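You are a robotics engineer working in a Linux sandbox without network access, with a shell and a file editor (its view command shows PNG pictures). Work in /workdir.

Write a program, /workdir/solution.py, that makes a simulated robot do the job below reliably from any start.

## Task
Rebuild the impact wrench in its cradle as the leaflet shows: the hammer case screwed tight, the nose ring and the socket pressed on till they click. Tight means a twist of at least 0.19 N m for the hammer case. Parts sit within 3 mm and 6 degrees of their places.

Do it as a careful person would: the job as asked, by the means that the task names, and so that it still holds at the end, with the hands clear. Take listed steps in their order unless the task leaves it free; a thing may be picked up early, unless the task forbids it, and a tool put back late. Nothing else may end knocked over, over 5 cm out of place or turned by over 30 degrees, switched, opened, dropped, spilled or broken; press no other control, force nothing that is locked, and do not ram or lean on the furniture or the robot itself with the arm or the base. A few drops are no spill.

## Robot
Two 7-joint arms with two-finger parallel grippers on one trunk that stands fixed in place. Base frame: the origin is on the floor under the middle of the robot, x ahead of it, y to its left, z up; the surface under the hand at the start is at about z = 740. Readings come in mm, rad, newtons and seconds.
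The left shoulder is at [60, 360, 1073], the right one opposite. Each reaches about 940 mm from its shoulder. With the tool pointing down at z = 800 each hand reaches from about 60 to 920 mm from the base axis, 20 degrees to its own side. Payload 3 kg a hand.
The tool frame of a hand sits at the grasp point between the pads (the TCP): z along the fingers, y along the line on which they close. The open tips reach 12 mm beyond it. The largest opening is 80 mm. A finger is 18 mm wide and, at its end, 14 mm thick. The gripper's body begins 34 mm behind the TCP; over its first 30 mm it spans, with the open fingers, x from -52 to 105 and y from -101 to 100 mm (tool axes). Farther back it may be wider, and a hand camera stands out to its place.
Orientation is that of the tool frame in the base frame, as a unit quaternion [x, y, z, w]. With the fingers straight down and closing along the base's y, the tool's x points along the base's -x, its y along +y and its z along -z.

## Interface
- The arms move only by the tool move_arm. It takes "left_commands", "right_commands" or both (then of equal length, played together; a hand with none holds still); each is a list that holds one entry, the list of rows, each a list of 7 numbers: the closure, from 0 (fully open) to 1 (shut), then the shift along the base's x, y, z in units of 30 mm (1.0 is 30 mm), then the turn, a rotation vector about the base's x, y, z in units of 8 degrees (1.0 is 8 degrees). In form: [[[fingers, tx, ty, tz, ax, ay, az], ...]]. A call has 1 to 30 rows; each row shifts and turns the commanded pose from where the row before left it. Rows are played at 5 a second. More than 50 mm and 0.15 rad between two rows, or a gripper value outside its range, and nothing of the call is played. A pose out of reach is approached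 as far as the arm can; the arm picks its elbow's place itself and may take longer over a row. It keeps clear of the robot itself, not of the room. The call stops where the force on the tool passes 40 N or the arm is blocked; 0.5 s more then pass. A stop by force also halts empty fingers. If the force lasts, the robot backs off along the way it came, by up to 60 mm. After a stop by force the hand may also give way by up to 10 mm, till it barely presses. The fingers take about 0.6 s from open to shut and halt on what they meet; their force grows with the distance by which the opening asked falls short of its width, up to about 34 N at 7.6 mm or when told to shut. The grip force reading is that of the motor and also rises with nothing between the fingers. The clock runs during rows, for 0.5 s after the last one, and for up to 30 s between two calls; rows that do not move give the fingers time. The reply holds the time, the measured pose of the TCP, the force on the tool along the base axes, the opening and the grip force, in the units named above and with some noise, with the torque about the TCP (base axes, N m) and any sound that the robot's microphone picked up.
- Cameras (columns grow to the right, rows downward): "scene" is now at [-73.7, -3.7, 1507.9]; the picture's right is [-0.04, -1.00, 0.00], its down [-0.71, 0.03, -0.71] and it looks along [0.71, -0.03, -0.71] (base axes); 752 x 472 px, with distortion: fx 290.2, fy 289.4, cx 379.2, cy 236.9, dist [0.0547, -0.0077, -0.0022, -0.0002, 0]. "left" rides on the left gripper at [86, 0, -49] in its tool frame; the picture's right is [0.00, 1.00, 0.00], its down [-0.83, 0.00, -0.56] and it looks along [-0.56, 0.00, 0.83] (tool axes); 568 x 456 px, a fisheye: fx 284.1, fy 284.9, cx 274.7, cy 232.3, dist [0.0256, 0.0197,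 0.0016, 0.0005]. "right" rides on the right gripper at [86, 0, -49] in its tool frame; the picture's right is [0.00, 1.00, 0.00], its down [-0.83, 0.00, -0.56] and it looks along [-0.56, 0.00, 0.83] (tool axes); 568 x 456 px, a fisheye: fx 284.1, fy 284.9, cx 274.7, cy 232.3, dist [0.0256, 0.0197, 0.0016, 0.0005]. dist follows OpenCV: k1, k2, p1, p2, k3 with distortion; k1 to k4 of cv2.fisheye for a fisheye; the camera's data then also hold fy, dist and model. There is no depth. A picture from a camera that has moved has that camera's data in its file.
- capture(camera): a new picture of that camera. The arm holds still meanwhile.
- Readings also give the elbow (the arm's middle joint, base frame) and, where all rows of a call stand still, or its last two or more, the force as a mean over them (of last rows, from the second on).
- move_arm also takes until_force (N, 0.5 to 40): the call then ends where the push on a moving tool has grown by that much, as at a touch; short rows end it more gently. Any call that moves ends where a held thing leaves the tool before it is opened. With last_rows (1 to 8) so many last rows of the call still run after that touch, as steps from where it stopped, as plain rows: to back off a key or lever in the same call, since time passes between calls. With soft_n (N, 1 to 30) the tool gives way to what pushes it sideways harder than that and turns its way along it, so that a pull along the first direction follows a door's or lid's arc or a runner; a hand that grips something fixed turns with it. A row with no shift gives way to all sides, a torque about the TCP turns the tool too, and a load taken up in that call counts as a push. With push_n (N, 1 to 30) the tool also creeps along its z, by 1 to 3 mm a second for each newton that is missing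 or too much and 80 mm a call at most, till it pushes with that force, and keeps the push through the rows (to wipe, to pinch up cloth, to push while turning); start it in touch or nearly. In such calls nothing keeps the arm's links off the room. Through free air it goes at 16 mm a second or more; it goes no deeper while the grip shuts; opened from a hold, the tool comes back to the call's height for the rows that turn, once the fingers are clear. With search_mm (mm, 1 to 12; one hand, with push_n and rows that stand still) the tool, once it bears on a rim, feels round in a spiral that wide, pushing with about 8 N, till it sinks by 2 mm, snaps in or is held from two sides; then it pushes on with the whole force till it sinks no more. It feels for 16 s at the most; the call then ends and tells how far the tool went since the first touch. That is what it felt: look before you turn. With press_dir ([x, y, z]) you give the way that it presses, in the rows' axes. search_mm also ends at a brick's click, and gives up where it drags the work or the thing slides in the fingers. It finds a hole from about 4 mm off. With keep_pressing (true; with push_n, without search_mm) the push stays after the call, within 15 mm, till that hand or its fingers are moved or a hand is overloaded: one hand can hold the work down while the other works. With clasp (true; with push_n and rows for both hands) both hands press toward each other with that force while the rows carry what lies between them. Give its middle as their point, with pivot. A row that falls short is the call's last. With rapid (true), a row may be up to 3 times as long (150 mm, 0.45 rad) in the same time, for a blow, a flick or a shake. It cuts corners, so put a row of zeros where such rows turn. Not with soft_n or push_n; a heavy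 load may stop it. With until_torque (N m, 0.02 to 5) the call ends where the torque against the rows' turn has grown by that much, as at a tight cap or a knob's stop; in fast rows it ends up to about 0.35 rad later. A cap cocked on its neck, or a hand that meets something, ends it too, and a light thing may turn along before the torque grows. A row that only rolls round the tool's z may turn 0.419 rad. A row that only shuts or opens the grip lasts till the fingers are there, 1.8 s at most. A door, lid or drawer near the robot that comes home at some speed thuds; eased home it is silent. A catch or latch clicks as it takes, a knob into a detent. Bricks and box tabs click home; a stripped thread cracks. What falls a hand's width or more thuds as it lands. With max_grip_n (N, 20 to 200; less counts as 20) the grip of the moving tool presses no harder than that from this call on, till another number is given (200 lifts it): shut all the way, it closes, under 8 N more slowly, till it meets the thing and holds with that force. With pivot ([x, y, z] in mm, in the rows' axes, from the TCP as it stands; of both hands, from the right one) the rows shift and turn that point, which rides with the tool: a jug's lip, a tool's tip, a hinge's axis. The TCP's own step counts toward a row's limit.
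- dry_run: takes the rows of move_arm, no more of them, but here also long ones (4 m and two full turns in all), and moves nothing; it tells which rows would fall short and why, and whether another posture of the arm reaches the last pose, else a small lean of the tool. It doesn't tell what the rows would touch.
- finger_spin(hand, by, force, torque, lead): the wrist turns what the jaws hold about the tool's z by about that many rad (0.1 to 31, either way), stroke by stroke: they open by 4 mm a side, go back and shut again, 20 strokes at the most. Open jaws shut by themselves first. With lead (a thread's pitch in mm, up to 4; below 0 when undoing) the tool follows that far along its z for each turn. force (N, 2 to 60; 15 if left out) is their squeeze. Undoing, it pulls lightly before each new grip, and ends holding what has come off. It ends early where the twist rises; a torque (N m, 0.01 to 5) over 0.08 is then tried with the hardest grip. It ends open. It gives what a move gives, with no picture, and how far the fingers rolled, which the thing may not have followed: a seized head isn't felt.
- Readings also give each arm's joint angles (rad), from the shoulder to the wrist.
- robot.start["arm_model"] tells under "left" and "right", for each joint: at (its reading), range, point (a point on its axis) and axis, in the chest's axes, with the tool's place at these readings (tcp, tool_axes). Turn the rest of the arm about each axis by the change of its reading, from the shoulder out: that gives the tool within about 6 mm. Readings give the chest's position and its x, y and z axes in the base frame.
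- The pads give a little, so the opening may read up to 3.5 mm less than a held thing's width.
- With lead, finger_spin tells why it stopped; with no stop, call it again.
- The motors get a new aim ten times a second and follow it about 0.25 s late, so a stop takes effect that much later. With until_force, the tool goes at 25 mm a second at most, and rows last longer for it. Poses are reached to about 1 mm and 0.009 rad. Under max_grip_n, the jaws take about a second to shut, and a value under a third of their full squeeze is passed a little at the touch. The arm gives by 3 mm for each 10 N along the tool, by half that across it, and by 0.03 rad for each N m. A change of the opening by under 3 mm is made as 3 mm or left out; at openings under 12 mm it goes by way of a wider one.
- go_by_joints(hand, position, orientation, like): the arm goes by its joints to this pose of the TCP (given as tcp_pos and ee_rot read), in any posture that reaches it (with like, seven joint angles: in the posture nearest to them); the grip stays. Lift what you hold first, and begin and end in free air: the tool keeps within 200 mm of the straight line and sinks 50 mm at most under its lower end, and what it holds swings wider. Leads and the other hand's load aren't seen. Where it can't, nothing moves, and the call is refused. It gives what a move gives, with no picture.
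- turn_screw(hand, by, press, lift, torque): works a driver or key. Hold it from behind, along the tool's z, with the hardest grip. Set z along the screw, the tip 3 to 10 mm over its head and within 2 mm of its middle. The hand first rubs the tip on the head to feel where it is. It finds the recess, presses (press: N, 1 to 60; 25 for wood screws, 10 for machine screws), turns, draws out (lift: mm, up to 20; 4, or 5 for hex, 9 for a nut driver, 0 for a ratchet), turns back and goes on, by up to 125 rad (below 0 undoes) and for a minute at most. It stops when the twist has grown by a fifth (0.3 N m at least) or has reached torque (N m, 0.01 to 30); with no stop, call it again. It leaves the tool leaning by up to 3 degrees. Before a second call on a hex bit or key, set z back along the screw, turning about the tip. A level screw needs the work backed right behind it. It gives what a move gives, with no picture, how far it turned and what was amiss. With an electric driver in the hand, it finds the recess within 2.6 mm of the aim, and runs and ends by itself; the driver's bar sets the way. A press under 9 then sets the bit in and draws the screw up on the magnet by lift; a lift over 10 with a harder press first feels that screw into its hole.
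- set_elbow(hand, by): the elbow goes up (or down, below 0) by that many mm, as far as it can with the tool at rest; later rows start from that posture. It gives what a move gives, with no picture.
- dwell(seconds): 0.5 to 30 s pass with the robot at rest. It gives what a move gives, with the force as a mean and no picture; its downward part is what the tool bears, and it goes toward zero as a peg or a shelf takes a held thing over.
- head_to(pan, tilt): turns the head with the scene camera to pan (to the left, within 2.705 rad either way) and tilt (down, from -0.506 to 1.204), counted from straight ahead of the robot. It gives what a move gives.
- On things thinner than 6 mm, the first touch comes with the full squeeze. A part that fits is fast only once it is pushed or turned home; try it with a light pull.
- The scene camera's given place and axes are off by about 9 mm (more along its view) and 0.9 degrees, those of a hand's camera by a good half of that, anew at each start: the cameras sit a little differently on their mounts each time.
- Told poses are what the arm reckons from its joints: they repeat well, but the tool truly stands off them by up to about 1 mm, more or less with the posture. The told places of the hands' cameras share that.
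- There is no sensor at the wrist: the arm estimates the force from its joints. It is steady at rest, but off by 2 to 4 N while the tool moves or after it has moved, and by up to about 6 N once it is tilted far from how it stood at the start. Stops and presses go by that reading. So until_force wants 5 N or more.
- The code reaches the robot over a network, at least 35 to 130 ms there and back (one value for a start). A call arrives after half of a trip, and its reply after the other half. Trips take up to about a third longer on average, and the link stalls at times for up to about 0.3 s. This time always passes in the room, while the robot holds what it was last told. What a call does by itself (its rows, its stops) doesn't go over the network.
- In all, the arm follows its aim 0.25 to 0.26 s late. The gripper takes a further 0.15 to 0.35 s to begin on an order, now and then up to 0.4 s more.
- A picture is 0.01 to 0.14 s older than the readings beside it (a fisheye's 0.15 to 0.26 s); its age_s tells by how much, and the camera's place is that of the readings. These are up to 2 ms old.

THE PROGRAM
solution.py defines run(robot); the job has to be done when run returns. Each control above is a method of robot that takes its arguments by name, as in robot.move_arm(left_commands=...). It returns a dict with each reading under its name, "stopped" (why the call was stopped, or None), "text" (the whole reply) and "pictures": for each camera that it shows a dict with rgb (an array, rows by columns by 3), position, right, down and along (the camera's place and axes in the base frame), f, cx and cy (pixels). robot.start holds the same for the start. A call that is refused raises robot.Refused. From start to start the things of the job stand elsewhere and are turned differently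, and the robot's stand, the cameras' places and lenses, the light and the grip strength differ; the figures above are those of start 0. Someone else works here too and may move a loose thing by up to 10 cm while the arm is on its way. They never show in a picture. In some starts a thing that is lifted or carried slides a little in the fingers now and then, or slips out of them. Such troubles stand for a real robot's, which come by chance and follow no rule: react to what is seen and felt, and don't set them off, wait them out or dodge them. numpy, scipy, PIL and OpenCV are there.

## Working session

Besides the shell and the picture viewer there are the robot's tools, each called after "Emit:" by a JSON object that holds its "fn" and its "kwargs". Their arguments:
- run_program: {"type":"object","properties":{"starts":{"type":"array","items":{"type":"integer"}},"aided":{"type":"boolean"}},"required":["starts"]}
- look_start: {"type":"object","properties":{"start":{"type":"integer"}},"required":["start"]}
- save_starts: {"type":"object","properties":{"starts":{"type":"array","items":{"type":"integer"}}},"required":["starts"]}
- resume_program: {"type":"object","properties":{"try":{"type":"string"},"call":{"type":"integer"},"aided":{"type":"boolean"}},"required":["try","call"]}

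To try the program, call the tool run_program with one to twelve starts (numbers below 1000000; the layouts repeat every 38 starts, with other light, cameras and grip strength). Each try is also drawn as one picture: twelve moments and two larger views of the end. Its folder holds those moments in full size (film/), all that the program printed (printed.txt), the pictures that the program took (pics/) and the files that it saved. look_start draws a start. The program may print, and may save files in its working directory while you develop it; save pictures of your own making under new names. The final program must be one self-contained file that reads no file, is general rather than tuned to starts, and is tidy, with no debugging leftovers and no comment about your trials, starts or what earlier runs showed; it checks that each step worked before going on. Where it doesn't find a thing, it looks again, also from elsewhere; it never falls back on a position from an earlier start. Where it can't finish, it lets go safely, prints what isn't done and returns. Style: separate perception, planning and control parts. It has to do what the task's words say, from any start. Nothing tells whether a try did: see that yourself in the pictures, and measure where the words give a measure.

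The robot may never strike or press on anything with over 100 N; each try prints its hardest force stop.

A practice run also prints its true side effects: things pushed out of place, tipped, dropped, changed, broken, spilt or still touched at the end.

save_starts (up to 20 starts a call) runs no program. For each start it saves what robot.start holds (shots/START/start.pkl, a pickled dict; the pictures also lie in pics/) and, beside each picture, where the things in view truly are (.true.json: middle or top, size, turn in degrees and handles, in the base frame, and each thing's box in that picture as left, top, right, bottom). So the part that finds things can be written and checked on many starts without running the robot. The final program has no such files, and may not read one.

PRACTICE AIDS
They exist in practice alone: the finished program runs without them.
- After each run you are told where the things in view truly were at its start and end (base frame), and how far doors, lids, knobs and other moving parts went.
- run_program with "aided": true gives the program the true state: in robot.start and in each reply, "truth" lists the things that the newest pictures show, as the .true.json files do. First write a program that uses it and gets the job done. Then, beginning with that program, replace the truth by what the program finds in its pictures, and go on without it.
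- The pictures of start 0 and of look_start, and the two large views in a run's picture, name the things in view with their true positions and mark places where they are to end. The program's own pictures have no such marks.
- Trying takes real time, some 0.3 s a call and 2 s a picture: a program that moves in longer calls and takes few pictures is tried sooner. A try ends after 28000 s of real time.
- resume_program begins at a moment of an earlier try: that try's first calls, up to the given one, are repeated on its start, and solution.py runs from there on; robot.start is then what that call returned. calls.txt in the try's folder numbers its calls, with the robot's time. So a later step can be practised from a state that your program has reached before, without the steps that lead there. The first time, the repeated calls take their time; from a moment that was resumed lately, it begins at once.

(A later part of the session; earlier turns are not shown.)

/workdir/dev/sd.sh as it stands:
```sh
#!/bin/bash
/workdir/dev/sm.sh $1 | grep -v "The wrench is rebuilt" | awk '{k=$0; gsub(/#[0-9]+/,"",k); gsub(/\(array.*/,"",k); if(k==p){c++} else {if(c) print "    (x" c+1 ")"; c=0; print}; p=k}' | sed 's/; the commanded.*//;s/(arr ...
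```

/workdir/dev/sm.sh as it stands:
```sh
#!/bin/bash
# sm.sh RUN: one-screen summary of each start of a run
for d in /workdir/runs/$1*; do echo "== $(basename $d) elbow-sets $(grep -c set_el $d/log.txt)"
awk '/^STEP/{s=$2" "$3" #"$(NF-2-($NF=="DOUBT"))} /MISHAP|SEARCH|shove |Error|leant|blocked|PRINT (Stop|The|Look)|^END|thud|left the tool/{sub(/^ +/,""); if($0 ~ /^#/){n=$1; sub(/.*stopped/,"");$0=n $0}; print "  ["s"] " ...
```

```bash
cd /workdir; dev/sd.sh 042 | cut -c1-220; ls runs/042_start64 | head -30; tail -30 runs/042_start64/log.txt | cut -c1-250; tail -5 runs/042_start64/printed.txt; tail -8 runs/042_start64/calls.txt | cut -c1-250
```

```text
== 042_start59 elbow-sets 0
  [15 nose #341] MISHAP the nose ring is not seen in the fingers
  [15 nose #364] SEARCH right ['nose ring']
  [16 socket #409] END call 446 t=1352s cpu=181
== 042_start60 elbow-sets 0
  [2 bearing #81] MISHAP the fingers met something on their way to the bearing plate
  [2 bearing #94] SEARCH left ['bearing plate']
  [16 socket #387] END call 422 t=1257s cpu=148
== 042_start61 elbow-sets 0
  [7 ring #158] #167 in row 6 (left hand): the held thing left the tool
  [7 ring #158] MISHAP the fingers do not hold the ring gear
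  [7 ring #168] SEARCH left ['ring gear']
  [10 spring #249] SEARCH right ['spring']
  [16 socket #412] END call 447 t=1301s cpu=153
== 042_start62 elbow-sets 0
  [7 ring #158] SEARCH left ['ring gear']
  [12 anvil #276] SEARCH right ['anvil']
  [16 socket #417] END call 452 t=1290s cpu=153
== 042_start63 elbow-sets 0
  [8 cam #171] #180 in row 7 (left hand): the held thing left the tool
  [8 cam #171] MISHAP the fingers do not hold the cam shaft
  [8 cam #185] SEARCH left ['cam shaft']
  [8 cam #209] MISHAP the cam shaft has moved
  [8 cam #219] SEARCH right ['cam shaft']
  [8 cam #252] SEARCH left ['cam shaft']
  [8 cam #277] MISHAP the cam shaft has moved
    (x3)
  [8 cam #296] SEARCH left []
  [8 cam #323] MISHAP the cam shaft has moved
    (x5)
  [8 cam #353] SEARCH left []
  [8 cam #377] MISHAP the cam shaft has moved
    (x5)
  [8 cam #407] SEARCH left []
  [8 cam #431] MISHAP the cam shaft has moved
  [8 cam #438] MISHAP the fingers met something on their way to the cam shaft
  [11 hammer #514] #523 in row 7 (right hand): the held thing left the tool
  [11 hammer #514] MISHAP the fingers do not hold the hammer
  [11 hammer #524] SEARCH right ['hammer']
  [16 socket #680] MISHAP the right hand did not get to where it was sent
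  [16 socket #685] MISHAP the socket does not go into its place
  [16 socket #752] SEARCH right []
  [16 socket #776] MISHAP the socket does not go into its place
  [16 socket #832] #833 in row 12 (right hand): the held thing left the tool
  [16 socket #832] MISHAP the fingers do not hold the socket
  [16 socket #838] SEARCH right ['socket']
  [16 socket #862] MISHAP the socket does not go into its place
    (x8)
  [16 socket #1389] #1447#1447 move_a r9  [666.5 -51.1 972.2] F[ 1.6  0.8 -0.4] w32.3 E-310,1304 q-0.3,1.0  {'heard': 'thud'}
  [16 socket #1389] MISHAP the socket is not seen in its place
  [16 socket #1468] SEARCH right ['socket']
  [16 socket #1468] PRINT Stopping: the socket could not be built in. Not built in: socket.
  [16 socket #1468] END call 1493 t=4681s cpu=606
== 042_start64 elbow-sets 0
== 042_start65 elbow-sets 0
  [7 ring #168] #177 in row 7 (left hand): the held thing left the tool
  [7 ring #168] MISHAP the fingers do not hold the ring gear
  [7 ring #178] SEARCH left ['ring gear']
  [16 socket #411] END call 449 t=1259s cpu=148
== 042_start66 elbow-sets 0
  [16 socket #329] END call 363 t=1162s cpu=133
== 042_start67 elbow-sets 0
  [8 cam #170] #179 in row 5 (left hand): the held thing left the tool
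  [8 cam #170] MISHAP the fingers do not hold the cam shaft
  [8 cam #180] SEARCH left ['cam shaft']
  [16 socket #363] END call 396 t=1236s cpu=159
== 042_start68 elbow-sets 0
  [16 socket #371] END call 406 t=1267s cpu=161
== 042_start69 elbow-sets 0
  [16 socket #330] #343 in row 5 (right hand): the held thing left the tool
  [16 socket #330] MISHAP the fingers do not hold the socket
  [16 socket #344] SEARCH right ['socket']
  [16 socket #384] END call 419 t=1234s cpu=143
== 042_start70 elbow-sets 0
  [14 hammer #292] SEARCH right ['hammer case']
  [16 socket #366] END call 404 t=1278s cpu=184
calls.txt
film
film.png
log.txt
pics
printed.txt
s0030.pkl
s0050.pkl
s0062.pkl
s0086.pkl
s0103.pkl
s0120.pkl
s0140.pkl
s0158.pkl
s0176.pkl
s0194.pkl
s0212.pkl
s0234.pkl
s0251.pkl
s0269.pkl
s0286.pkl
s0303.pkl
s0315.pkl
s0343.pkl
s0363.pkl
solution.py
t0035_rec_0.png
t0035_rec_1.png
t0037_reach_f_0.png
t0042_held_0.png
       , tilt: [-0.033, 0.791] | heard: snap
   #361 move_a r10  [666.2   1.4 948.8] F[-1.2 -0.1  0.8] w37.4 E-265,1283 q-0.2,1.0  
     reg [-0.46  0.35  0.09] s0.46
     reg [-0.4   0.09 -0.36] s0.59
  seated nose ri [665.89   0.73 889.35] t0.3@-119 y165.2 s0.73
     off [-0.61 -0.49 -0.25]
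STEP 16 socket call 363 t=1006s cpu=122
   #364 move_a r9  [665.7   1.1 982. ] F[-0.2 -1.3  1.3] w80.0 E-272,1291 q-0.2,1.1  
   #366 move_a r23  [666.    0.7 982.3] F[-0.7  0.8  0.4] w80.0 E-240,1295 q-0.0,1.1  
     reg [-0.55  0.23  0.09] s0.53
     reg [ 0.4  -0.05  0.18] s0.42
  fit_squ anvil [666.25   0.16 871.18] t0.2@121 y51.7 s0.32
  fit_squ anvil [666.37  -0.05 871.14] t0.2@118 y58.8 s0.33
  fit_squ anvil [666.53   0.34 871.27] t0.2@128 y79.4 s0.38
  fit_squ anvil [666.67   0.32 871.35] t0.2@124 y85.9 s0.42
  fit_squ anvil [666.07   1.04 871.51] t0.2@120 y91.6 s0.44
  fit_squ anvil [666.     1.12 871.41] t0.2@112 y92.5 s0.44
  fit_squ anvil [666.77   0.24 871.25] t0.2@113 y105.0 s0.41
  fit_squ anvil [666.67   0.36 871.17] t0.2@112 y113.4 s0.40
  fit_squ anvil [666.02  -0.01 871.16] t0.2@116 y125.6 s0.33
  drive anvil [666.     1.12 871.41] t0.2@112 y92.5 s0.44
   #368 move_a r23  [ 704.7 -376.5  836.2] F[ 0.  -0.7  1.1] w80.0 E-405,1283 q-0.2,0.7  
   #370 move_a r23  [ 704.9 -376.6  835.7] F[-1.1  0.6 -0.3] w80.0 E-345,1284 q0.1,0.7  
  rec socket [ 707.94 -359.72  770.91] t119.6@-99 y-97.7 s0.70
  groove 0.119
  groove 0.015
  plan None
  plan None
  plan None
  plan None
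364 907.1 s move_arm
365 907.2 s capture
366 912.5 s move_arm
367 912.5 s capture
368 919.1 s move_arm
369 919.1 s capture
370 924.5 s move_arm
371 924.5 s capture
```

```bash
cd /workdir; cat src/75_job.py
```

```text
# ======================================================================
# The job
# ======================================================================

CASE_PITCH, CASE_RISE, CASE_TORQUE = 1.5, 5.0, 0.3
PRESS_OPENINGS = {NOSE_RING: 37, SOCKET: 6}
NUDGES = [(0, 0, 0), (0, 0, 0), (0.9, 0, 0), (-0.9, 0, 0), (0, 0.9, 0), (0, -0.9, 0)]


class Job:
    """Takes the parts one after the other and builds them in."""

    def __init__(self, robot):
        readings = {key: value for key, value in robot.start.items() if key != "pictures"}
        self.arms = {side: Arm(robot, side, readings) for side in SIDES}
        self.robot, self.bench = robot, None
        self.worker, self.attempts, self.searches, self.work_in_doubt = self.arms["left"], 0, 0, False

    @property
    def watcher(self):
        return self.other(self.worker)

    def other(self, arm):
        return next(other for other in self.arms.values() if other is not arm)

    # ---- getting about

    def relief(self, arm, more=(), but=None):
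        return self.bench.relief(self.other(arm).hand + list(more), but)

    def go(self, arm, final, more=(), short=0.0):
        """Takes the tool over everything to a pose, or to that pose shifted by short, and brings it to rest."""
        relief, goal, arrived = self.relief(arm, more), final.shifted(short), False
        try:
            arrived = arm.travel(plan_route(arm, goal, final, relief))
        except Refusal:
            detour = open_air(arm, self.bench.housing)
            with suppress(Refusal):
                arrived = (arm.travel(plan_route(arm, detour, detour, relief) or straight_route(arm, detour, relief))
                           and arm.travel(plan_route(arm, goal, final, relief)))
        if not arrived:
            arm.check_load()
            self.bench.barred.append(final)
            raise Mishap(f"the {arm.side} hand did not get to where it was sent")

    def park(self, arm, bearing=0.0, more=()):
        goal = station(arm, self.bench.housing, self.bench.relief(more), bearing)
        if np.linalg.norm(goal.p - arm.aim.p) > 5:
            arm.set_opening(80)
            self.go(arm, goal, more)

    def work_with(self, side, more=()):
        """Gives the work to one arm and takes the other out of its way."""
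        self.worker = self.arms[side]
        self.park(self.watcher, more=more)
        return self.worker

    # ---- looking

    def close_views(self, thing):
        """Two pictures of a thing from close by."""
        arm, views = self.worker, []
        arm.set_opening(80)
        for tool in viewpoints(arm, thing, self.relief(arm, [thing.solid]), self.bench.screens(thing)):
            self.go(arm, tool, [thing.solid])
            views.append(arm.look())
        return views

    def work_views(self, thing):
        """Close views of the work, lined up with it, where the thing may be on top."""
        views = self.close_views(thing)
        for view in views:
            register(view, self.bench.work, [thing.solid])
        return views

    def twin_views(self, thing):
        """A view of the work from each hand, the worker's first, and how far that one was off."""
        views = [self.worker.look(), self.watcher.look()]
        eye = views[0].eye
        for view in views:
            register(view, self.bench.work, self.worker.hand + [thing.solid])
        return views, views[0].eye - eye

    def search(self, side, aside):
        """Looks over one half of the bench anew, from places that lie aside of the survey's."""
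        unseen = [(self.bench.next_part.shape, self.bench.homes(self.bench.next_part)[0].shifted(30 * UP))]
        arm, views = self.work_with(side, unseen), []
        arm.set_opening(80)
        for stop in SURVEY + CLOSE_SURVEY:
            tool = self.relief(arm, unseen).raised(survey_pose(side, self.bench.housing.p + aside, stop))
            with suppress(Mishap):
                self.go(arm, tool, unseen)
            views.append(arm.look())
        self.bench.review(side, views)

    def seek(self, part):
        """One more search for a part that is not known to lie anywhere, each time from elsewhere."""
        self.searches += 1
        if self.searches > 2 * len(ASIDES):
            raise GiveUp(f"the {part.name} is not to be found")
        if self.searches == 2 and self.inspect_work(0.38):
            return
        arm = self.worker if self.searches == 1 else self.watcher
        self.search(arm.side, ASIDES[(self.searches - 1) // 2])

    def inspect_work(self, least_score):
        """Tells whether a lost or badly set part lies on the work; if not, checks that the work still stands."""
        part = self.bench.next_part
        expected = Thing(part, self.bench.homes(part)[0])
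        self.work_with(self.worker.side, [expected.solid])
        views = self.work_views(Thing(part, expected.pose.shifted(10 * UP)))
        strays = [thing for thing in self.bench.loose if thing.part is part and self.bench.on_work(thing)]
        self.bench.loose = [thing for thing in self.bench.loose if thing not in strays]
        if part in self.bench.missing:
            seen = find_on_work(views, part, expected.pose, self.bench.screens(expected))
            if seen.score > least_score:
                self.bench.add(seen, expected.pose, part not in (CASE, NOSE_RING, SOCKET))
                return True
        self.bench.loose += strays
        self.bench.verify_stack(views)
        return False

    def locate(self, thing):
        """Corrects a loose thing's pose by close views, or else forgets it. Tells whether it is there."""
        self.work_with(self.bench.side_of(thing.middle))
        views = self.close_views(thing)
        seen = recognise(views, thing, -7, 7, self.bench.screens(thing))
        if seen.score < max(0.36 - 0.03 * self.searches, 0.27):
            self.bench.loose.remove(thing)
            return False
        thing.pose, thing.score = (drive_end_first(views, seen) if thing.part is SOCKET else seen).pose, seen.score
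        return True

    # ---- taking and putting down

    def reach_for(self, grasp):
        """Brings the open fingers round a thing, after a last look at it. Returns the thing as seen."""
        arm, thing = self.worker, Thing(grasp.thing.part, grasp.tool @ grasp.load.pose)
        arm.set_opening(grasp.opening)
        self.go(arm, grasp.tool, short=-HOVER * grasp.tool.axis)
        seen = refit([arm.look()], thing, self.bench.screens(grasp.thing), (2, 2, 0.03), (0.1, 0.1, 0.1))
        if seen.score < 0.25 or np.linalg.norm(seen.middle - thing.middle) > 2.5:
            raise Mishap(f"the {thing.part.name} has moved")
        tool = grasp.tool.shifted(seen.middle - thing.middle)
        arm.move(*[tool.shifted(-way * tool.axis) for way in (7, 4, 2, 1, 0)], pace=5, still=2, until_force=8)
        contact = pad_contact(seen.part, seen.pose.inv() @ arm.pose.shifted(tool.axis))
        planned = pad_contact(seen.part, seen.pose.inv() @ tool)
        if np.linalg.norm(arm.pose.p - tool.p) > 5 or contact < min(0.8 * planned, 6):
            arm.back_off(HOVER)
            raise Mishap(f"the fingers met something on their way to the {thing.part.name}")
        return seen

    def pick(self, grasp):
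        """Takes a loose thing; a grasp that fails is not tried twice."""
        arm = self.worker
        try:
            seen = self.reach_for(grasp)
            held = arm.pose.inv() @ seen.pose
            pinch = held.inv().p[2] * UP
            arm.grip(Thing(seen.part, held.shifted((0, -held(pinch)[1], 0)), width=grasp.load.width))
        except Mishap:
            self.bench.barred.append(grasp.tool)
            raise
        self.bench.loose.remove(grasp.thing)
        self.searches = 0

    def put_down(self, choices):
        """Sets the load on the bench, in the first of the listed places that the hand can reach."""
        arm, load = self.worker, self.worker.load
        for homes in choices:
            setting = best_setting(arm, load, homes, self.relief(arm), 8)
            if setting:
                self.go(arm, setting.tool, short=20 * UP)
                arm.move(setting.tool.shifted((setting.fall - 1.5) * UP), pace=1.5, still=2, until_force=5)
                self.bench.loose.append(at_rest(load.part, setting.home))
                return arm.let_go(HOVER)
        raise GiveUp(f"there is no place to put the {load.part.name} down")

    def relocate(self, thing):
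        """Moves a thing to a place from which it is easier to build in. Tells whether there was a way."""
        arm = self.worker
        places = self.bench.waiting_places(arm, thing, self.relief(arm))
        plan = relocation(arm, thing, places, self.bench.homes(thing.part), self.relief(arm, but=thing))
        if plan:
            self.pick(plan.grasp)
            self.put_down([[plan.setting.home]])
        return bool(plan)

    def shove(self, thing):
        """Pushes a thing toward free room. Tells whether there was a way."""
        arm = self.worker
        shove = best_shove(arm, thing, self.relief(arm, but=thing))
        if shove:
            self.bench.barred.append(shove.tool)
            self.reach_for(shove)
            arm.move(arm.aim.shifted(shove.shift), pace=2, still=3, until_force=10)
            thing.pose = thing.pose.shifted(0.85 * (arm.pose.p - shove.tool.p) * (1, 1, 0))
            arm.move(arm.aim.shifted(-2 * unit(shove.shift)), still=2)
            arm.back_off(HOVER)
        return bool(shove)

    def shift_aside(self, thing):
        """Moves a thing that cannot be built in as it lies, or else a neighbour that is in the way."""
        for mover in [thing] + self.bench.neighbours(thing):
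            if (mover is thing or self.locate(mover)) and (self.relocate(mover) or self.shove(mover)):
                return
        raise Mishap(f"the {thing.part.name} cannot be taken as it lies")

    # ---- setting in

    def measure_load(self):
        """Finds how the load sits in the fingers, against the housing. Tells whether it has slid."""
        arm = self.worker
        arm.check_load()
        part, held = arm.load.part, arm.load.pose
        views, arm.drift = self.twin_views(Thing(part, arm.pose @ held))
        seen = fit_held(views, part, held, self.bench.work + arm.hand)
        if seen.score < 0.2:
            raise Mishap(f"the {part.name} is not seen in the fingers")
        arm.load = Thing(part, views[0].tool.inv() @ seen.pose)
        return np.linalg.norm(arm.load.pose(part.shape.skin) - held(part.shape.skin), axis=1).max() > 3.5

    def line_up(self, setting):
        """Brings the load over its place until it is seen to sit still. Returns the setting that then fits."""
        arm, part = self.worker, self.worker.load.part

        def best_of(homes):
            return best_setting(arm, arm.load, homes, self.relief(arm), part.fall + 1.5)

        in_place = setting is not None
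        for _ in range(4):
            setting = setting or best_of(self.bench.homes(part))
            if setting is None:
                break
            if not in_place:
                self.go(arm, setting.tool, short=(self.bench.entry(part, setting.home) + 16) * UP)
            slid, in_place = self.measure_load(), False
            setting = best_of([setting.home])
            if setting and not slid:
                return setting
        raise Mishap(f"the {part.name} cannot be set in as it is held")

    def set_in(self):
        """Lowers the load until it is in its place and lets it go. Returns its home."""
        arm, part, setting = self.worker, self.worker.load.part, None
        for nudge in NUDGES:
            setting = self.line_up(setting)
            tool = setting.tool.shifted(-arm.drift)
            above = tool.shifted((max(self.bench.entry(part, setting.home), setting.fall) + 4) * UP + nudge)
            arm.settle(above)
            arm.sink(arm.aim.p[2] - tool.p[2] - setting.fall + 1.5, 6)
            if part is SOCKET:
                arm.wiggle(setting.home.p, 8)
            arm.check_load()
            if arm.pose.p[2] - tool.p[2] < max(part.fall, setting.fall) + 1:
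                arm.let_go(HOVER)
                return setting.home
            arm.move(above.shifted(2 * UP), pace=4, still=4)
        raise Mishap(f"the {part.name} does not go into its place")

    def look_at_part(self, part, home):
        """A part that was let go at its home, as the hands see it; from closer by if in doubt."""
        expected = Thing(part, home)
        views, _ = self.twin_views(expected)
        seen = fit_seated(views, part, home, self.bench.work + self.worker.hand)
        if seen.score < 0.36 or not is_home(seen, home):
            seen = find_on_work(self.work_views(expected), part, home, self.bench.screens(expected))
        if seen.score < 0.3:
            raise Mishap(f"the {part.name} is not seen in its place")
        if part is PLANET:
            self.bench.follow_carrier(views, seen)
        return seen

    # ---- fastening

    def turn_case(self, home, angle):
        """Turns the case from above. Tells whether it has stopped at the full twist and stays so."""
        arm, opening, start = self.worker, CASE.waist[0] + 10, home.shifted(CASE_RISE * UP)
        tool = from_above(arm, start(CASE.holds[0] * UP), self.relief(arm), opening)
        arm.set_opening(opening)
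        self.go(arm, tool, [(CASE.shape, start)], 35 * UP)
        arm.move(tool, pace=5, still=2, until_force=8)
        tight = False
        for _ in range(5 if angle > 0 else 1):
            tight = tight or arm.spin(angle, CASE_TORQUE, CASE_PITCH)
        arm.open_to(opening)
        arm.back_off(HOVER)
        return tight

    def screw_on(self, home):
        """Screws the case tight; if it jams askew, turns it back and starts anew."""
        for _ in range(3):
            tight, seen = self.turn_case(home, 20), self.look_at_part(CASE, home)
            if is_home(seen, home) == tight:
                return seen, tight
            if tight:
                self.turn_case(home, -7)
        raise GiveUp("the hammer case does not screw on tight")

    def press_on(self, part, home):
        """Presses a part down with the fingertips. Tells whether it has clicked."""
        arm, opening, room = self.worker, PRESS_OPENINGS[part], part.fall + 6
        tool = from_above(arm, home((part.shape.height + FINGERTIP) * UP), self.relief(arm), opening)
        arm.set_opening(opening)
        for depth in (14, 22, 26):
            if not arm.heard_click:
                self.go(arm, tool, [(part.shape, home.shifted(part.fall * UP))], room * UP)
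                arm.sink(room + depth, 33)
                arm.move(tool.shifted(HOVER * UP), pace=10, still=4)
        return arm.heard_click

    def find_square_drive(self):
        """Measures how the anvil's square drive stands, now that the case is on."""
        anvil, ring = self.bench.latest(ANVIL.name), self.bench.latest(NOSE_RING.name)
        self.work_with(self.worker.side)
        views = self.work_views(Thing(NOSE_RING, ring.pose.shifted(10 * UP)))
        seen = fit_square(views, anvil, [thing.solid for thing in self.bench.stack[-2:]])
        if seen.score > 0.25:
            anvil.pose = seen.pose

    def find_square_hole(self):
        """Shows the held socket's underside to the other hand, to learn how its square hole is turned."""
        arm, watcher = self.worker, self.watcher
        holding, watching = showing(arm, arm.load.pose, self.bench.housing, self.relief(arm))
        aside = watching.shifted(60 * watcher.outward)
        self.go(arm, holding)
        watcher.move(aside, watching, still=4)
        views = [arm.look(), watcher.look(), watcher.look()]
        watcher.move(aside)
        self.park(watcher)
        arm.check_load()
        seen = fit_held(views[:2], SOCKET, arm.load.pose, arm.hand[:1])
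        angle, clear = square_turn(views[1:], seen)
        arm.load = Thing(SOCKET, views[0].tool.inv() @ seen.pose @ Pose(turn(UP, angle)))
        if clear < 0.15:
            raise Mishap("the socket's square hole is not seen")

    # ---- the whole

    def build_in(self, thing):
        """One attempt to bring a loose thing into its place."""
        part = thing.part
        if part is SOCKET:
            self.find_square_drive()
        if not self.locate(thing):
            return
        arm, relief = self.worker, self.relief(self.worker, but=thing)
        plan = best_plan(arm, grasps(arm, thing, relief), self.bench.homes(part), relief, part.fall)
        if plan is None:
            return self.shift_aside(thing)
        self.park(self.watcher, watching_bearing(self.watcher, plan))
        self.pick(plan.grasp)
        if part is SOCKET:
            self.find_square_hole()
        home = self.set_in()
        if part is CASE:
            seen, fast = self.screw_on(home)
        else:
            fast = part not in PRESS_OPENINGS or self.press_on(part, home)
            seen = self.look_at_part(part, home)
        if not self.bench.add(seen, home, fast):
            raise Mishap(f"the {part.name} does not sit right")

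    def free_hand(self):
        arm = self.worker
        if arm.load:
            thing = Thing(arm.load.part, Pose(tool_axes()) @ arm.load.pose)
            self.put_down(self.bench.waiting_places(arm, thing, self.relief(arm)))

    def advance(self):
        """Does the next thing that is due: tidying after a mishap, a search or an attempt."""
        self.free_hand()
        part = self.bench.next_part
        thing = max((thing for thing in self.bench.loose if thing.part is part), key=self.bench.on_work, default=None)
        if self.work_in_doubt:
            self.work_in_doubt = False
            self.inspect_work(0.42)
        elif thing and self.attempts % 6 == 5:
            self.search(self.bench.side_of(thing.middle), ASIDES[self.attempts // 6 % len(ASIDES)])
        elif thing:
            self.build_in(thing)
        else:
            self.seek(part)

    def finish(self):
        """Works until all parts are built in."""
        self.bench = survey(list(self.arms.values()), self.robot.start["pictures"])
        most = 0
        while len(self.bench.stack) < len(STEPS):
            try:
                self.advance()
            except (Mishap, ValueError) as mishap:
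                print(f"Trying again: {mishap}.")
                self.work_in_doubt |= np.linalg.norm((self.worker.pose.p - self.bench.housing.p)[:2]) < 70
            self.attempts += 1
            if len(self.bench.stack) > most:
                most, self.attempts, self.searches = len(self.bench.stack), 0, 0
                self.bench.barred.clear()
            elif self.attempts > 28:
                raise GiveUp(f"the {self.bench.next_part.name} could not be built in")

    def clear_hands(self):
        """Puts down what is held and takes both hands away from the work."""
        if self.bench is None:
            return
        with suppress(Mishap, GiveUp):
            self.free_hand()
        with suppress(Mishap):
            if self.worker.load:
                self.worker.sink(self.worker.pose.p[2] - TABLE, 5)
                self.worker.let_go(HOVER)
        for arm in (self.watcher, self.worker):
            with suppress(Mishap):
                self.park(arm)


def run(robot):
    job = Job(robot)
    try:
        job.finish()
        print("The wrench is rebuilt.")
    except GiveUp as reason:
        undone = STEPS[len(job.bench.stack):] if job.bench else STEPS
        print(f"Stopping: {reason}. Not built in: {', '.join(part.name for part in undone)}.")
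    job.clear_hands()
```

```bash
cd /workdir; cat runs/042_start64/printed.txt | tail -20; tail -c 600 runs/042_start64/log.txt; ls -la runs/042_start64 | tail -12; cat src/55_plan.py
```

```text
     1.12 871.41] t0.2@112 y92.5 s0.44
  fit_squ anvil [666.77   0.24 871.25] t0.2@113 y105.0 s0.41
  fit_squ anvil [666.67   0.36 871.17] t0.2@112 y113.4 s0.40
  fit_squ anvil [666.02  -0.01 871.16] t0.2@116 y125.6 s0.33
  drive anvil [666.     1.12 871.41] t0.2@112 y92.5 s0.44
   #368 move_a r23  [ 704.7 -376.5  836.2] F[ 0.  -0.7  1.1] w80.0 E-405,1283 q-0.2,0.7  
   #370 move_a r23  [ 704.9 -376.6  835.7] F[-1.1  0.6 -0.3] w80.0 E-345,1284 q0.1,0.7  
  rec socket [ 707.94 -359.72  770.91] t119.6@-99 y-97.7 s0.70
  groove 0.119
  groove 0.015
  plan None
  plan None
  plan None
  plan None
-rw-r--r--   1 agent agent  667287 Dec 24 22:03 v0319_rec.pkl
-rw-r--r--   1 agent agent  316587 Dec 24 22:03 v0321_reach_f.pkl
-rw-r--r--   1 agent agent  795931 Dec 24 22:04 v0329_held.pkl
-rw-r--r--   1 agent agent  779733 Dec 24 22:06 v0343_seated.pkl
-rw-r--r--   1 agent agent  652378 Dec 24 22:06 v0347_rec.pkl
-rw-r--r--   1 agent agent  314617 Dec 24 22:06 v0349_reach_f.pkl
-rw-r--r--   1 agent agent  776670 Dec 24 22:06 v0354_held.pkl
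-rw-r--r--   1 agent agent  795903 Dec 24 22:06 v0363_seated.pkl
-rw-r--r--   1 agent agent  771577 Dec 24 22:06 v0367_drive.pkl
-rw-r--r--   1 agent agent  771577 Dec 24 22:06 v0367_fit_squ.pkl
-rw-r--r--   1 agent agent  648891 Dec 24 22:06 v0371_rec.pkl
-rw-r--r--   1 agent agent 7748224 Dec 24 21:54 views.pkl
# ======================================================================
# Planning: grasps and places
# ======================================================================

# The angles between the tool and a part's axis at which the part may be taken.
SLANTS = [0] + [sign * angle for angle in (10, 20, 30, 38, 45, 52, 60) for sign in (1, -1)]
WIDE_SLANTS = [0] + [sign * angle for angle in (20, 45, 60, 75, 90, 105, 120, 135) for sign in (1, -1)]


@dataclass
class Option:
    """A pose of the tool and what speaks against it."""
    tool: Pose
    cost: float


def easiest(arm, options, relief, to_beat=np.inf):
    """The cheapest option once the arm's strain is added to its cost, or None."""
    best = None
    for option in sorted(options, key=lambda option: option.cost)[:16]:
        if option.cost < to_beat:
            option.cost += arm.best_posture(option.tool, relief)[1]
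        if option.cost < to_beat:
            best, to_beat = option, option.cost
    return best


@dataclass
class Grasp(Option):
    """Where the tool goes to take a thing, how that then is in the tool's frame, and the opening."""
    thing: Thing
    load: Thing
    opening: float


def pad_contact(part, tool, half_width=9):
    """The length of the part's waist that lies between the pads, with the tool in the part's frame."""
    _, low, high = part.waist
    points = tool.local(np.arange(low + 0.25, high, 0.5)[:, None] * UP)
    return 0.5 * np.sum((np.abs(points[:, 0]) < half_width) & (points[:, 2] > -7) & (points[:, 2] < FINGERTIP - 1))


def fouls(load):
    """Whether the hand would touch a load anywhere but with its pads."""
    shape, pose = load.solid
    return (shape.distance(pose.local(fingers(load.width + 2).skin)).min() < 0.3
            or PALM.distance(pose(shape.skin)).min() < 1.5)


def blocked(tool, opening, relief):
    """Whether the hand would touch something at a pose or on its way there."""
    return min(relief.hand_gap(tool.shifted(-way * tool.axis), opening) for way in (0, 8, 20, 40)) < 0.1


def make_grasp(arm, thing, pose, tool, spare, relief):
    """The grasp at a tool pose, drawn back as far as the surroundings ask; None if it would not hold."""
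    def way_back(clearance):
        return max(0.0, clearance - gap) / -tool.axis[2]

    part, (width, low, high) = thing.part, thing.part.waist
    opening = min(width + spare, 80)
    gap = min(relief.hand_gap(tool, w) for w in (opening, width))
    ample = pad_contact(part, pose.inv() @ tool.shifted(-way_back(2.4) * tool.axis)) >= 5
    back = way_back(1.4 if ample else 0.4)
    tool = tool.shifted(-back * tool.axis)
    load, contact = Thing(part, tool.inv() @ pose), pad_contact(part, pose.inv() @ tool)
    if contact < min(5, 0.4 * (high - low)) or fouls(load) or blocked(tool, opening, relief):
        return None
    cramped = relief.hand_gap(tool, opening, 6) < -1
    slant, camera_low = angle_between(tool.axis, -pose.axis), tool.R[:, 0] @ pose.axis < 0
    cost = (slant / 15 + camera_low * slant / (2 * width) + lean_of(tool) / 30 + arm.wrist_turn(tool)[1] / 150
            + back / 4 + 8 / contact + 1.5 * cramped + (13 - spare) / 5 + 8 * tool.R[2, 1] ** 2 + 6 * relief.bars(tool))
    return Grasp(tool, cost, thing, load, opening)


def grasps(arm, thing, relief, anyhow=False):
    """The grasps that suit building a thing in, or (anyhow) all that lift it; the cheapest first."""
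    part, found = thing.part, []
    holds = part.holds + tuple(np.arange(part.waist[1] + 7, part.waist[2] - 9, 12)) * anyhow
    for way in [thing] + [thing.upturned] * part.two_way:
        level_roll = heading(way.pose.R.T @ np.cross(UP, way.pose.axis)) - 90
        for roll, slant, hold in product(np.arange(0, 360, 15), WIDE_SLANTS if anyhow else SLANTS, holds):
            tool = way.pose @ Pose(tool_axes(level_roll + roll, slant), hold * UP)
            if lean_of(tool) < 60.5 and arm.may_reach(tool):
                found += [make_grasp(arm, thing, way.pose, tool, spare, relief) for spare in (13, 8)]
    return sorted(filter(None, found), key=lambda grasp: grasp.cost)


def makeshift_grasp(arm, thing, tool, relief):
    """The grasp at a tool pose, wherever the pads meet the thing; None if they would not pinch it squarely."""
    points = tool.local(thing.pose(thing.part.shape.skin))
    points = points[(np.abs(points[:, 0]) < 9) & (points[:, 2] > -7) & (points[:, 2] < FINGERTIP)]
    if not len(points):
        return None
    one, other = (points[across > across.max() - 1.5].mean(0) for across in (points[:, 1], -points[:, 1]))
    (x, y, z), width = (one + other) / 2, round(np.ptp(points[:, 1]))
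    if np.hypot(*(one - other)[::2]) > 3 or abs(y) > 3 or np.hypot(x, z - 2) > 7 or not 6 < width < 70:
        return None
    tool = tool.shifted(y * tool.R[:, 1])
    load = Thing(thing.part, tool.inv() @ thing.pose, width=width)
    if not arm.may_reach(tool) or fouls(load) or any(blocked(tool, width + spare, relief) for spare in (0, 10)):
        return None
    cost = (6 + lean_of(tool) / 30 + arm.wrist_turn(tool)[1] / 150 + np.linalg.norm(load.middle) / 6
            + (relief.hand_gap(tool, width + 10, 5) < 1) + 6 * relief.bars(tool))
    return Grasp(tool, cost, thing, load, width + 10)


def makeshift_grasps(arm, thing, relief):
    """Grasps across any stretch of a thing, or on its two ends, that only serve to move it."""
    axis, height = thing.pose.axis, thing.part.shape.height
    turns = [tool_axes(heading(axis) + yaw, lean) for yaw, lean in product(range(0, 360, 30), range(-60, 61, 5))]
    found = [makeshift_grasp(arm, thing, Pose(R, thing.pose(hold * UP) - back * R[:, 2]), relief)
             for R, hold, back in product(turns, np.arange(height / 2 % 6, height, 6), (0, 4, 8))
             if not 0.12 < abs(R[:, 1] @ axis) < 0.99]
    return list(filter(None, found))


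@dataclass
class Setting(Option):
    """How a held part is set down: its home, and how far above it the fingers let go."""
    home: Pose
    fall: float


def best_setting(arm, load, homes, relief, most_fall, to_beat=np.inf):
    """The cheapest way to bring a load, given in the tool's frame, to one of its homes; or None."""
    found, width = [], load.width
    for home in homes:
        tool = home @ load.pose.inv()
        if lean_of(tool) > 66 or not arm.may_reach(tool):
            continue
        fall = max(0.0, 0.6 - min(relief.hand_gap(tool, opening, 1) for opening in (width + 6, width)))
        if fall <= most_fall:
            cramped = relief.hand_gap(tool.shifted(fall * UP), width + 6, 4) < 0
            backward = max(0.0, tool.axis @ arm.outward) + max(0.0, -tool.axis[0])
            slantwise = abs(wrap(heading(tool.R[:, 1]) - 90 + 50 * SIDES[arm.side], 180))
            cost = fall / 4 + cramped + 5 * backward + slantwise / 60 + arm.wrist_turn(tool)[1] / 100
            found.append(Setting(tool, cost + 6 * relief.bars(tool), home, fall))
    return easiest(arm, found, relief, to_beat)


@dataclass
class Plan:
    """How a thing is taken and set down."""
    grasp: Grasp
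    setting: Setting
    cost: float


def best_plan(arm, options, homes, relief, most_fall):
    """The cheapest way to take a thing by one of these grasps to one of the homes, or None."""
    best, to_beat = None, np.inf
    for grasp in options[:300]:
        if grasp.cost > to_beat - 0.3:
            break
        setting = best_setting(arm, grasp.load, homes, relief, most_fall, to_beat - grasp.cost)
        cost = grasp.cost + setting.cost + arm.best_posture(grasp.tool, relief)[1] if setting else np.inf
        if cost < to_beat:
            best, to_beat = Plan(grasp, setting, cost), cost
    return best


def relocation(arm, thing, places, homes, relief):
    """A plan to one of the places (lists of poses), if possible to one from which it can be built in."""
    options = grasps(arm, thing, relief, anyhow=True) + makeshift_grasps(arm, thing, relief)
    options, fallback = sorted(options, key=lambda grasp: grasp.cost), None
    for poses in places if options else ():
        plan = best_plan(arm, options, poses, relief, 3)
        waiting = plan and at_rest(thing.part, plan.setting.home)
        if plan and best_plan(arm, grasps(arm, waiting, relief), homes, relief, thing.part.fall):
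            return plan
        fallback = fallback or plan
    return fallback


@dataclass
class Shove(Grasp):
    """The open fingers astride a thing, and the shift by which they push it."""
    shift: np.ndarray


def shoves(arm, thing, tool, relief, way=24):
    """The ways to push a thing sideways with the fingers astride it at a tool pose."""
    points = thing.pose(thing.part.shape.skin)
    x, y, z = tool.local(points).T
    bite, between = FINGERTIP - z[np.abs(x) < 9].min(initial=FINGERTIP), y[np.abs(x) < 12]
    if bite < 3 or np.ptp(between) > 73:
        return
    tool, opening = tool.shifted((between.min() + between.max()) / 2 * tool.R[:, 1]), round(np.ptp(between) + 7)
    load = Thing(thing.part, tool.inv() @ thing.pose, width=opening - 2)
    if not arm.may_reach(tool) or blocked(tool, opening, relief) or fouls(load):
        return
    for shift in (way * tool.R[:, 1], -way * tool.R[:, 1]):
        passed = [tool.shifted(shift / 2), tool.shifted(shift)]
        if relief.gap(points + shift, 2) > -2.5 and not any(blocked(pose, opening, relief) for pose in passed):
            crowded = np.mean(relief.heights(points + shift, 25) > points[:, 2].min() + 3)
            cost = 3 * crowded + 4 / bite + np.linalg.norm(load.middle) / 30 + lean_of(tool) / 60
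            yield Shove(tool, cost + arm.wrist_turn(tool)[1] / 300 + relief.bars(tool), thing, load, opening, shift)


def best_shove(arm, thing, relief):
    """The best way to push a thing toward free room, or None."""
    places = [thing.pose(hold * thing.part.shape.height * UP) + rise * UP
              for hold, rise in product((0.25, 0.5, 0.75), (0, 4, 8, 12, 17))]
    tools = [Pose(tool_axes(yaw, lean), place)
             for yaw, lean, place in product(range(0, 360, 15), range(-45, 61, 15), places)]
    return easiest(arm, [shove for tool in tools for shove in shoves(arm, thing, tool, relief)], relief)


def rests(arm, thing, spot, tilt):
    """Poses with this tilt in which a part can wait on a level spot; if it lies, its top is toward the arm."""
    shape, pose = thing.part.shape, thing.pose
    tilted = turn((0, 1, 0), tilt - pose.tilt) @ turn(UP, -heading(pose.axis)) @ pose.R
    yaws = (0, -25, 25, -50, 50) if tilt in thing.part.lying_tilts else range(0, 360, 20)
    turns = [turn(UP, heading(arm.shoulder - spot) + yaw) @ tilted for yaw in yaws]
    return [Pose(R, spot - R @ shape.middle - ((shape.skin - shape.middle) @ R[2]).min() * UP) for R in turns]


def at_rest(part, pose):
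    """A part that was let go on a level place; if it only leans, it has tipped back onto its base."""
    points = pose(part.shape.skin)
    righted = pose.turned(swing(pose.axis, UP), points[points[:, 2].argmin()])
    return Thing(part, righted if pose.tilt < 40 else pose, 0.4)


def viewpoints(arm, thing, relief, screens):
    """Two tool poses that show a thing from close by and from different sides."""
    middle, options = thing.middle, []
    points = thing.pose(thing.part.shape.coarse_skin)
    across = np.cross(UP, arm.shoulder - middle)
    for yaw, lean in product(range(0, 360, 30), (0, 15, 30)):
        tool = Pose(tool_axes(yaw), middle + (50 + 1.1 * thing.part.shape.radius) * UP)
        tool = relief.raised(tool.turned(turn(across, lean), middle))
        eye = tool(NOMINAL_MOUNT.p)
        hidden = np.any([shape.hides(pose.local(points), pose.local(eye)) for shape, pose in screens], 0).mean()
        strain = arm.best_posture(tool, relief)[1] if arm.may_reach(tool) else np.inf
        if np.isfinite(strain):
            cost = 3 * hidden + lean / 30 + strain + arm.wrist_turn(tool)[1] / 150 + np.linalg.norm(eye - middle) / 100
            options.append((tool, eye - middle, cost + 6 * relief.bars(tool)))
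    pairs = [(a[2] + b[2] + abs(angle_between(a[1], b[1]) - 55) / 12, a[0], b[0]) for a, b in combinations(options, 2)]
    return min(pairs, key=lambda pair: pair[0])[1:] if pairs else ()


def station(arm, housing, relief, bearing=0.0):
    """Where an idle hand waits and watches the work; with a bearing, from nearer the robot."""
    tool = camera_at(housing.p + (-10, 0, 66) + 265 * arm.outward, -90 * SIDES[arm.side], 35)
    return relief.raised(tool.turned(turn(UP, bearing * SIDES[arm.side]), housing.p))


def open_air(arm, housing):
    """A pose high over the arm's half of the bench, from which it gets everywhere."""
    return Pose(tool_axes(-45 * SIDES[arm.side]), housing.p + (-60, 0, 170) + 240 * arm.outward)


def showing(arm, held, housing, relief):
    """Poses for a holding hand and for the other one, whose camera then sees the underside of the load."""
    spot = housing.p + (-60, 0, 185)
    tools = [Pose(turn(np.cross(UP, arm.outward), tilt) @ turn(UP, yaw), spot) @ held.inv()
             for tilt, yaw in product((25, 45, 65), range(0, 360, 15))]
    options = [Option(tool, 2 * max(tool.axis @ arm.outward, 0) + lean_of(tool) / 30 + arm.wrist_turn(tool)[1] / 150
                      + 6 * relief.bars(tool)) for tool in tools]
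    holder = easiest(arm, options, relief) or options[0]
    return holder.tool, camera_at(spot - 150 * arm.outward - 30 * UP, 90 * SIDES[arm.side], 55)


def from_above(arm, point, relief, opening):
    """The handiest pose that points straight down at a point."""
    tools = [Pose(tool_axes(yaw), point) for yaw in range(0, 360, 15)]
    return min(tools, key=lambda tool: arm.wrist_turn(tool)[1] - 20 * min(relief.hand_gap(tool, opening), 0))


def watching_bearing(arm, plan):
    """The bearing from which this idle arm sees the part past the fingers that hold it."""
    load, home = plan.grasp.load, plan.setting.home
    eye = plan.setting.tool.local(home.p + 265 * arm.outward + 40 * UP)
    hidden = fingers(load.width).hides(load.pose(load.part.shape.skin), eye, 0.5)
    return 50.0 if hidden.mean() > 0.75 else 0.0


def free_spots(arm, chart, bare, relief, radius, count=3):
    """Level places, bare for some way around, where the arm works with ease."""
    heights = relief.heights(chart.points.reshape(-1, 3), 2).reshape(bare.shape)
    kernel = disc(radius / 2 + 3)
    flat = cv2.dilate(heights, kernel) - cv2.erode(heights, kernel) < 1
    low = np.pad(bare & (heights < TABLE + BOARD_THICKNESS + 1), 1).astype(np.uint8)
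    room = 2 * cv2.distanceTransform(low, cv2.DIST_L2, 5)[1:-1, 1:-1]
    reach = np.linalg.norm((chart.points - arm.shoulder)[..., :2], axis=-1)
    to_wall = chart.points[..., 1] - relief.wall_y
    merit = np.minimum(room - radius, 45) - np.abs(reach - 600) / 4 + np.minimum(to_wall, 230)
    merit[~flat | (room <= radius)] = -np.inf
    spots = []
    while len(spots) < count and np.isfinite(merit.max()):
        cell = np.unravel_index(merit.argmax(), merit.shape)
        spots.append(np.r_[chart.points[cell][:2], heights[cell]])
        merit[np.linalg.norm(chart.points - chart.points[cell], axis=-1) < 70] = -np.inf
    return spots
```

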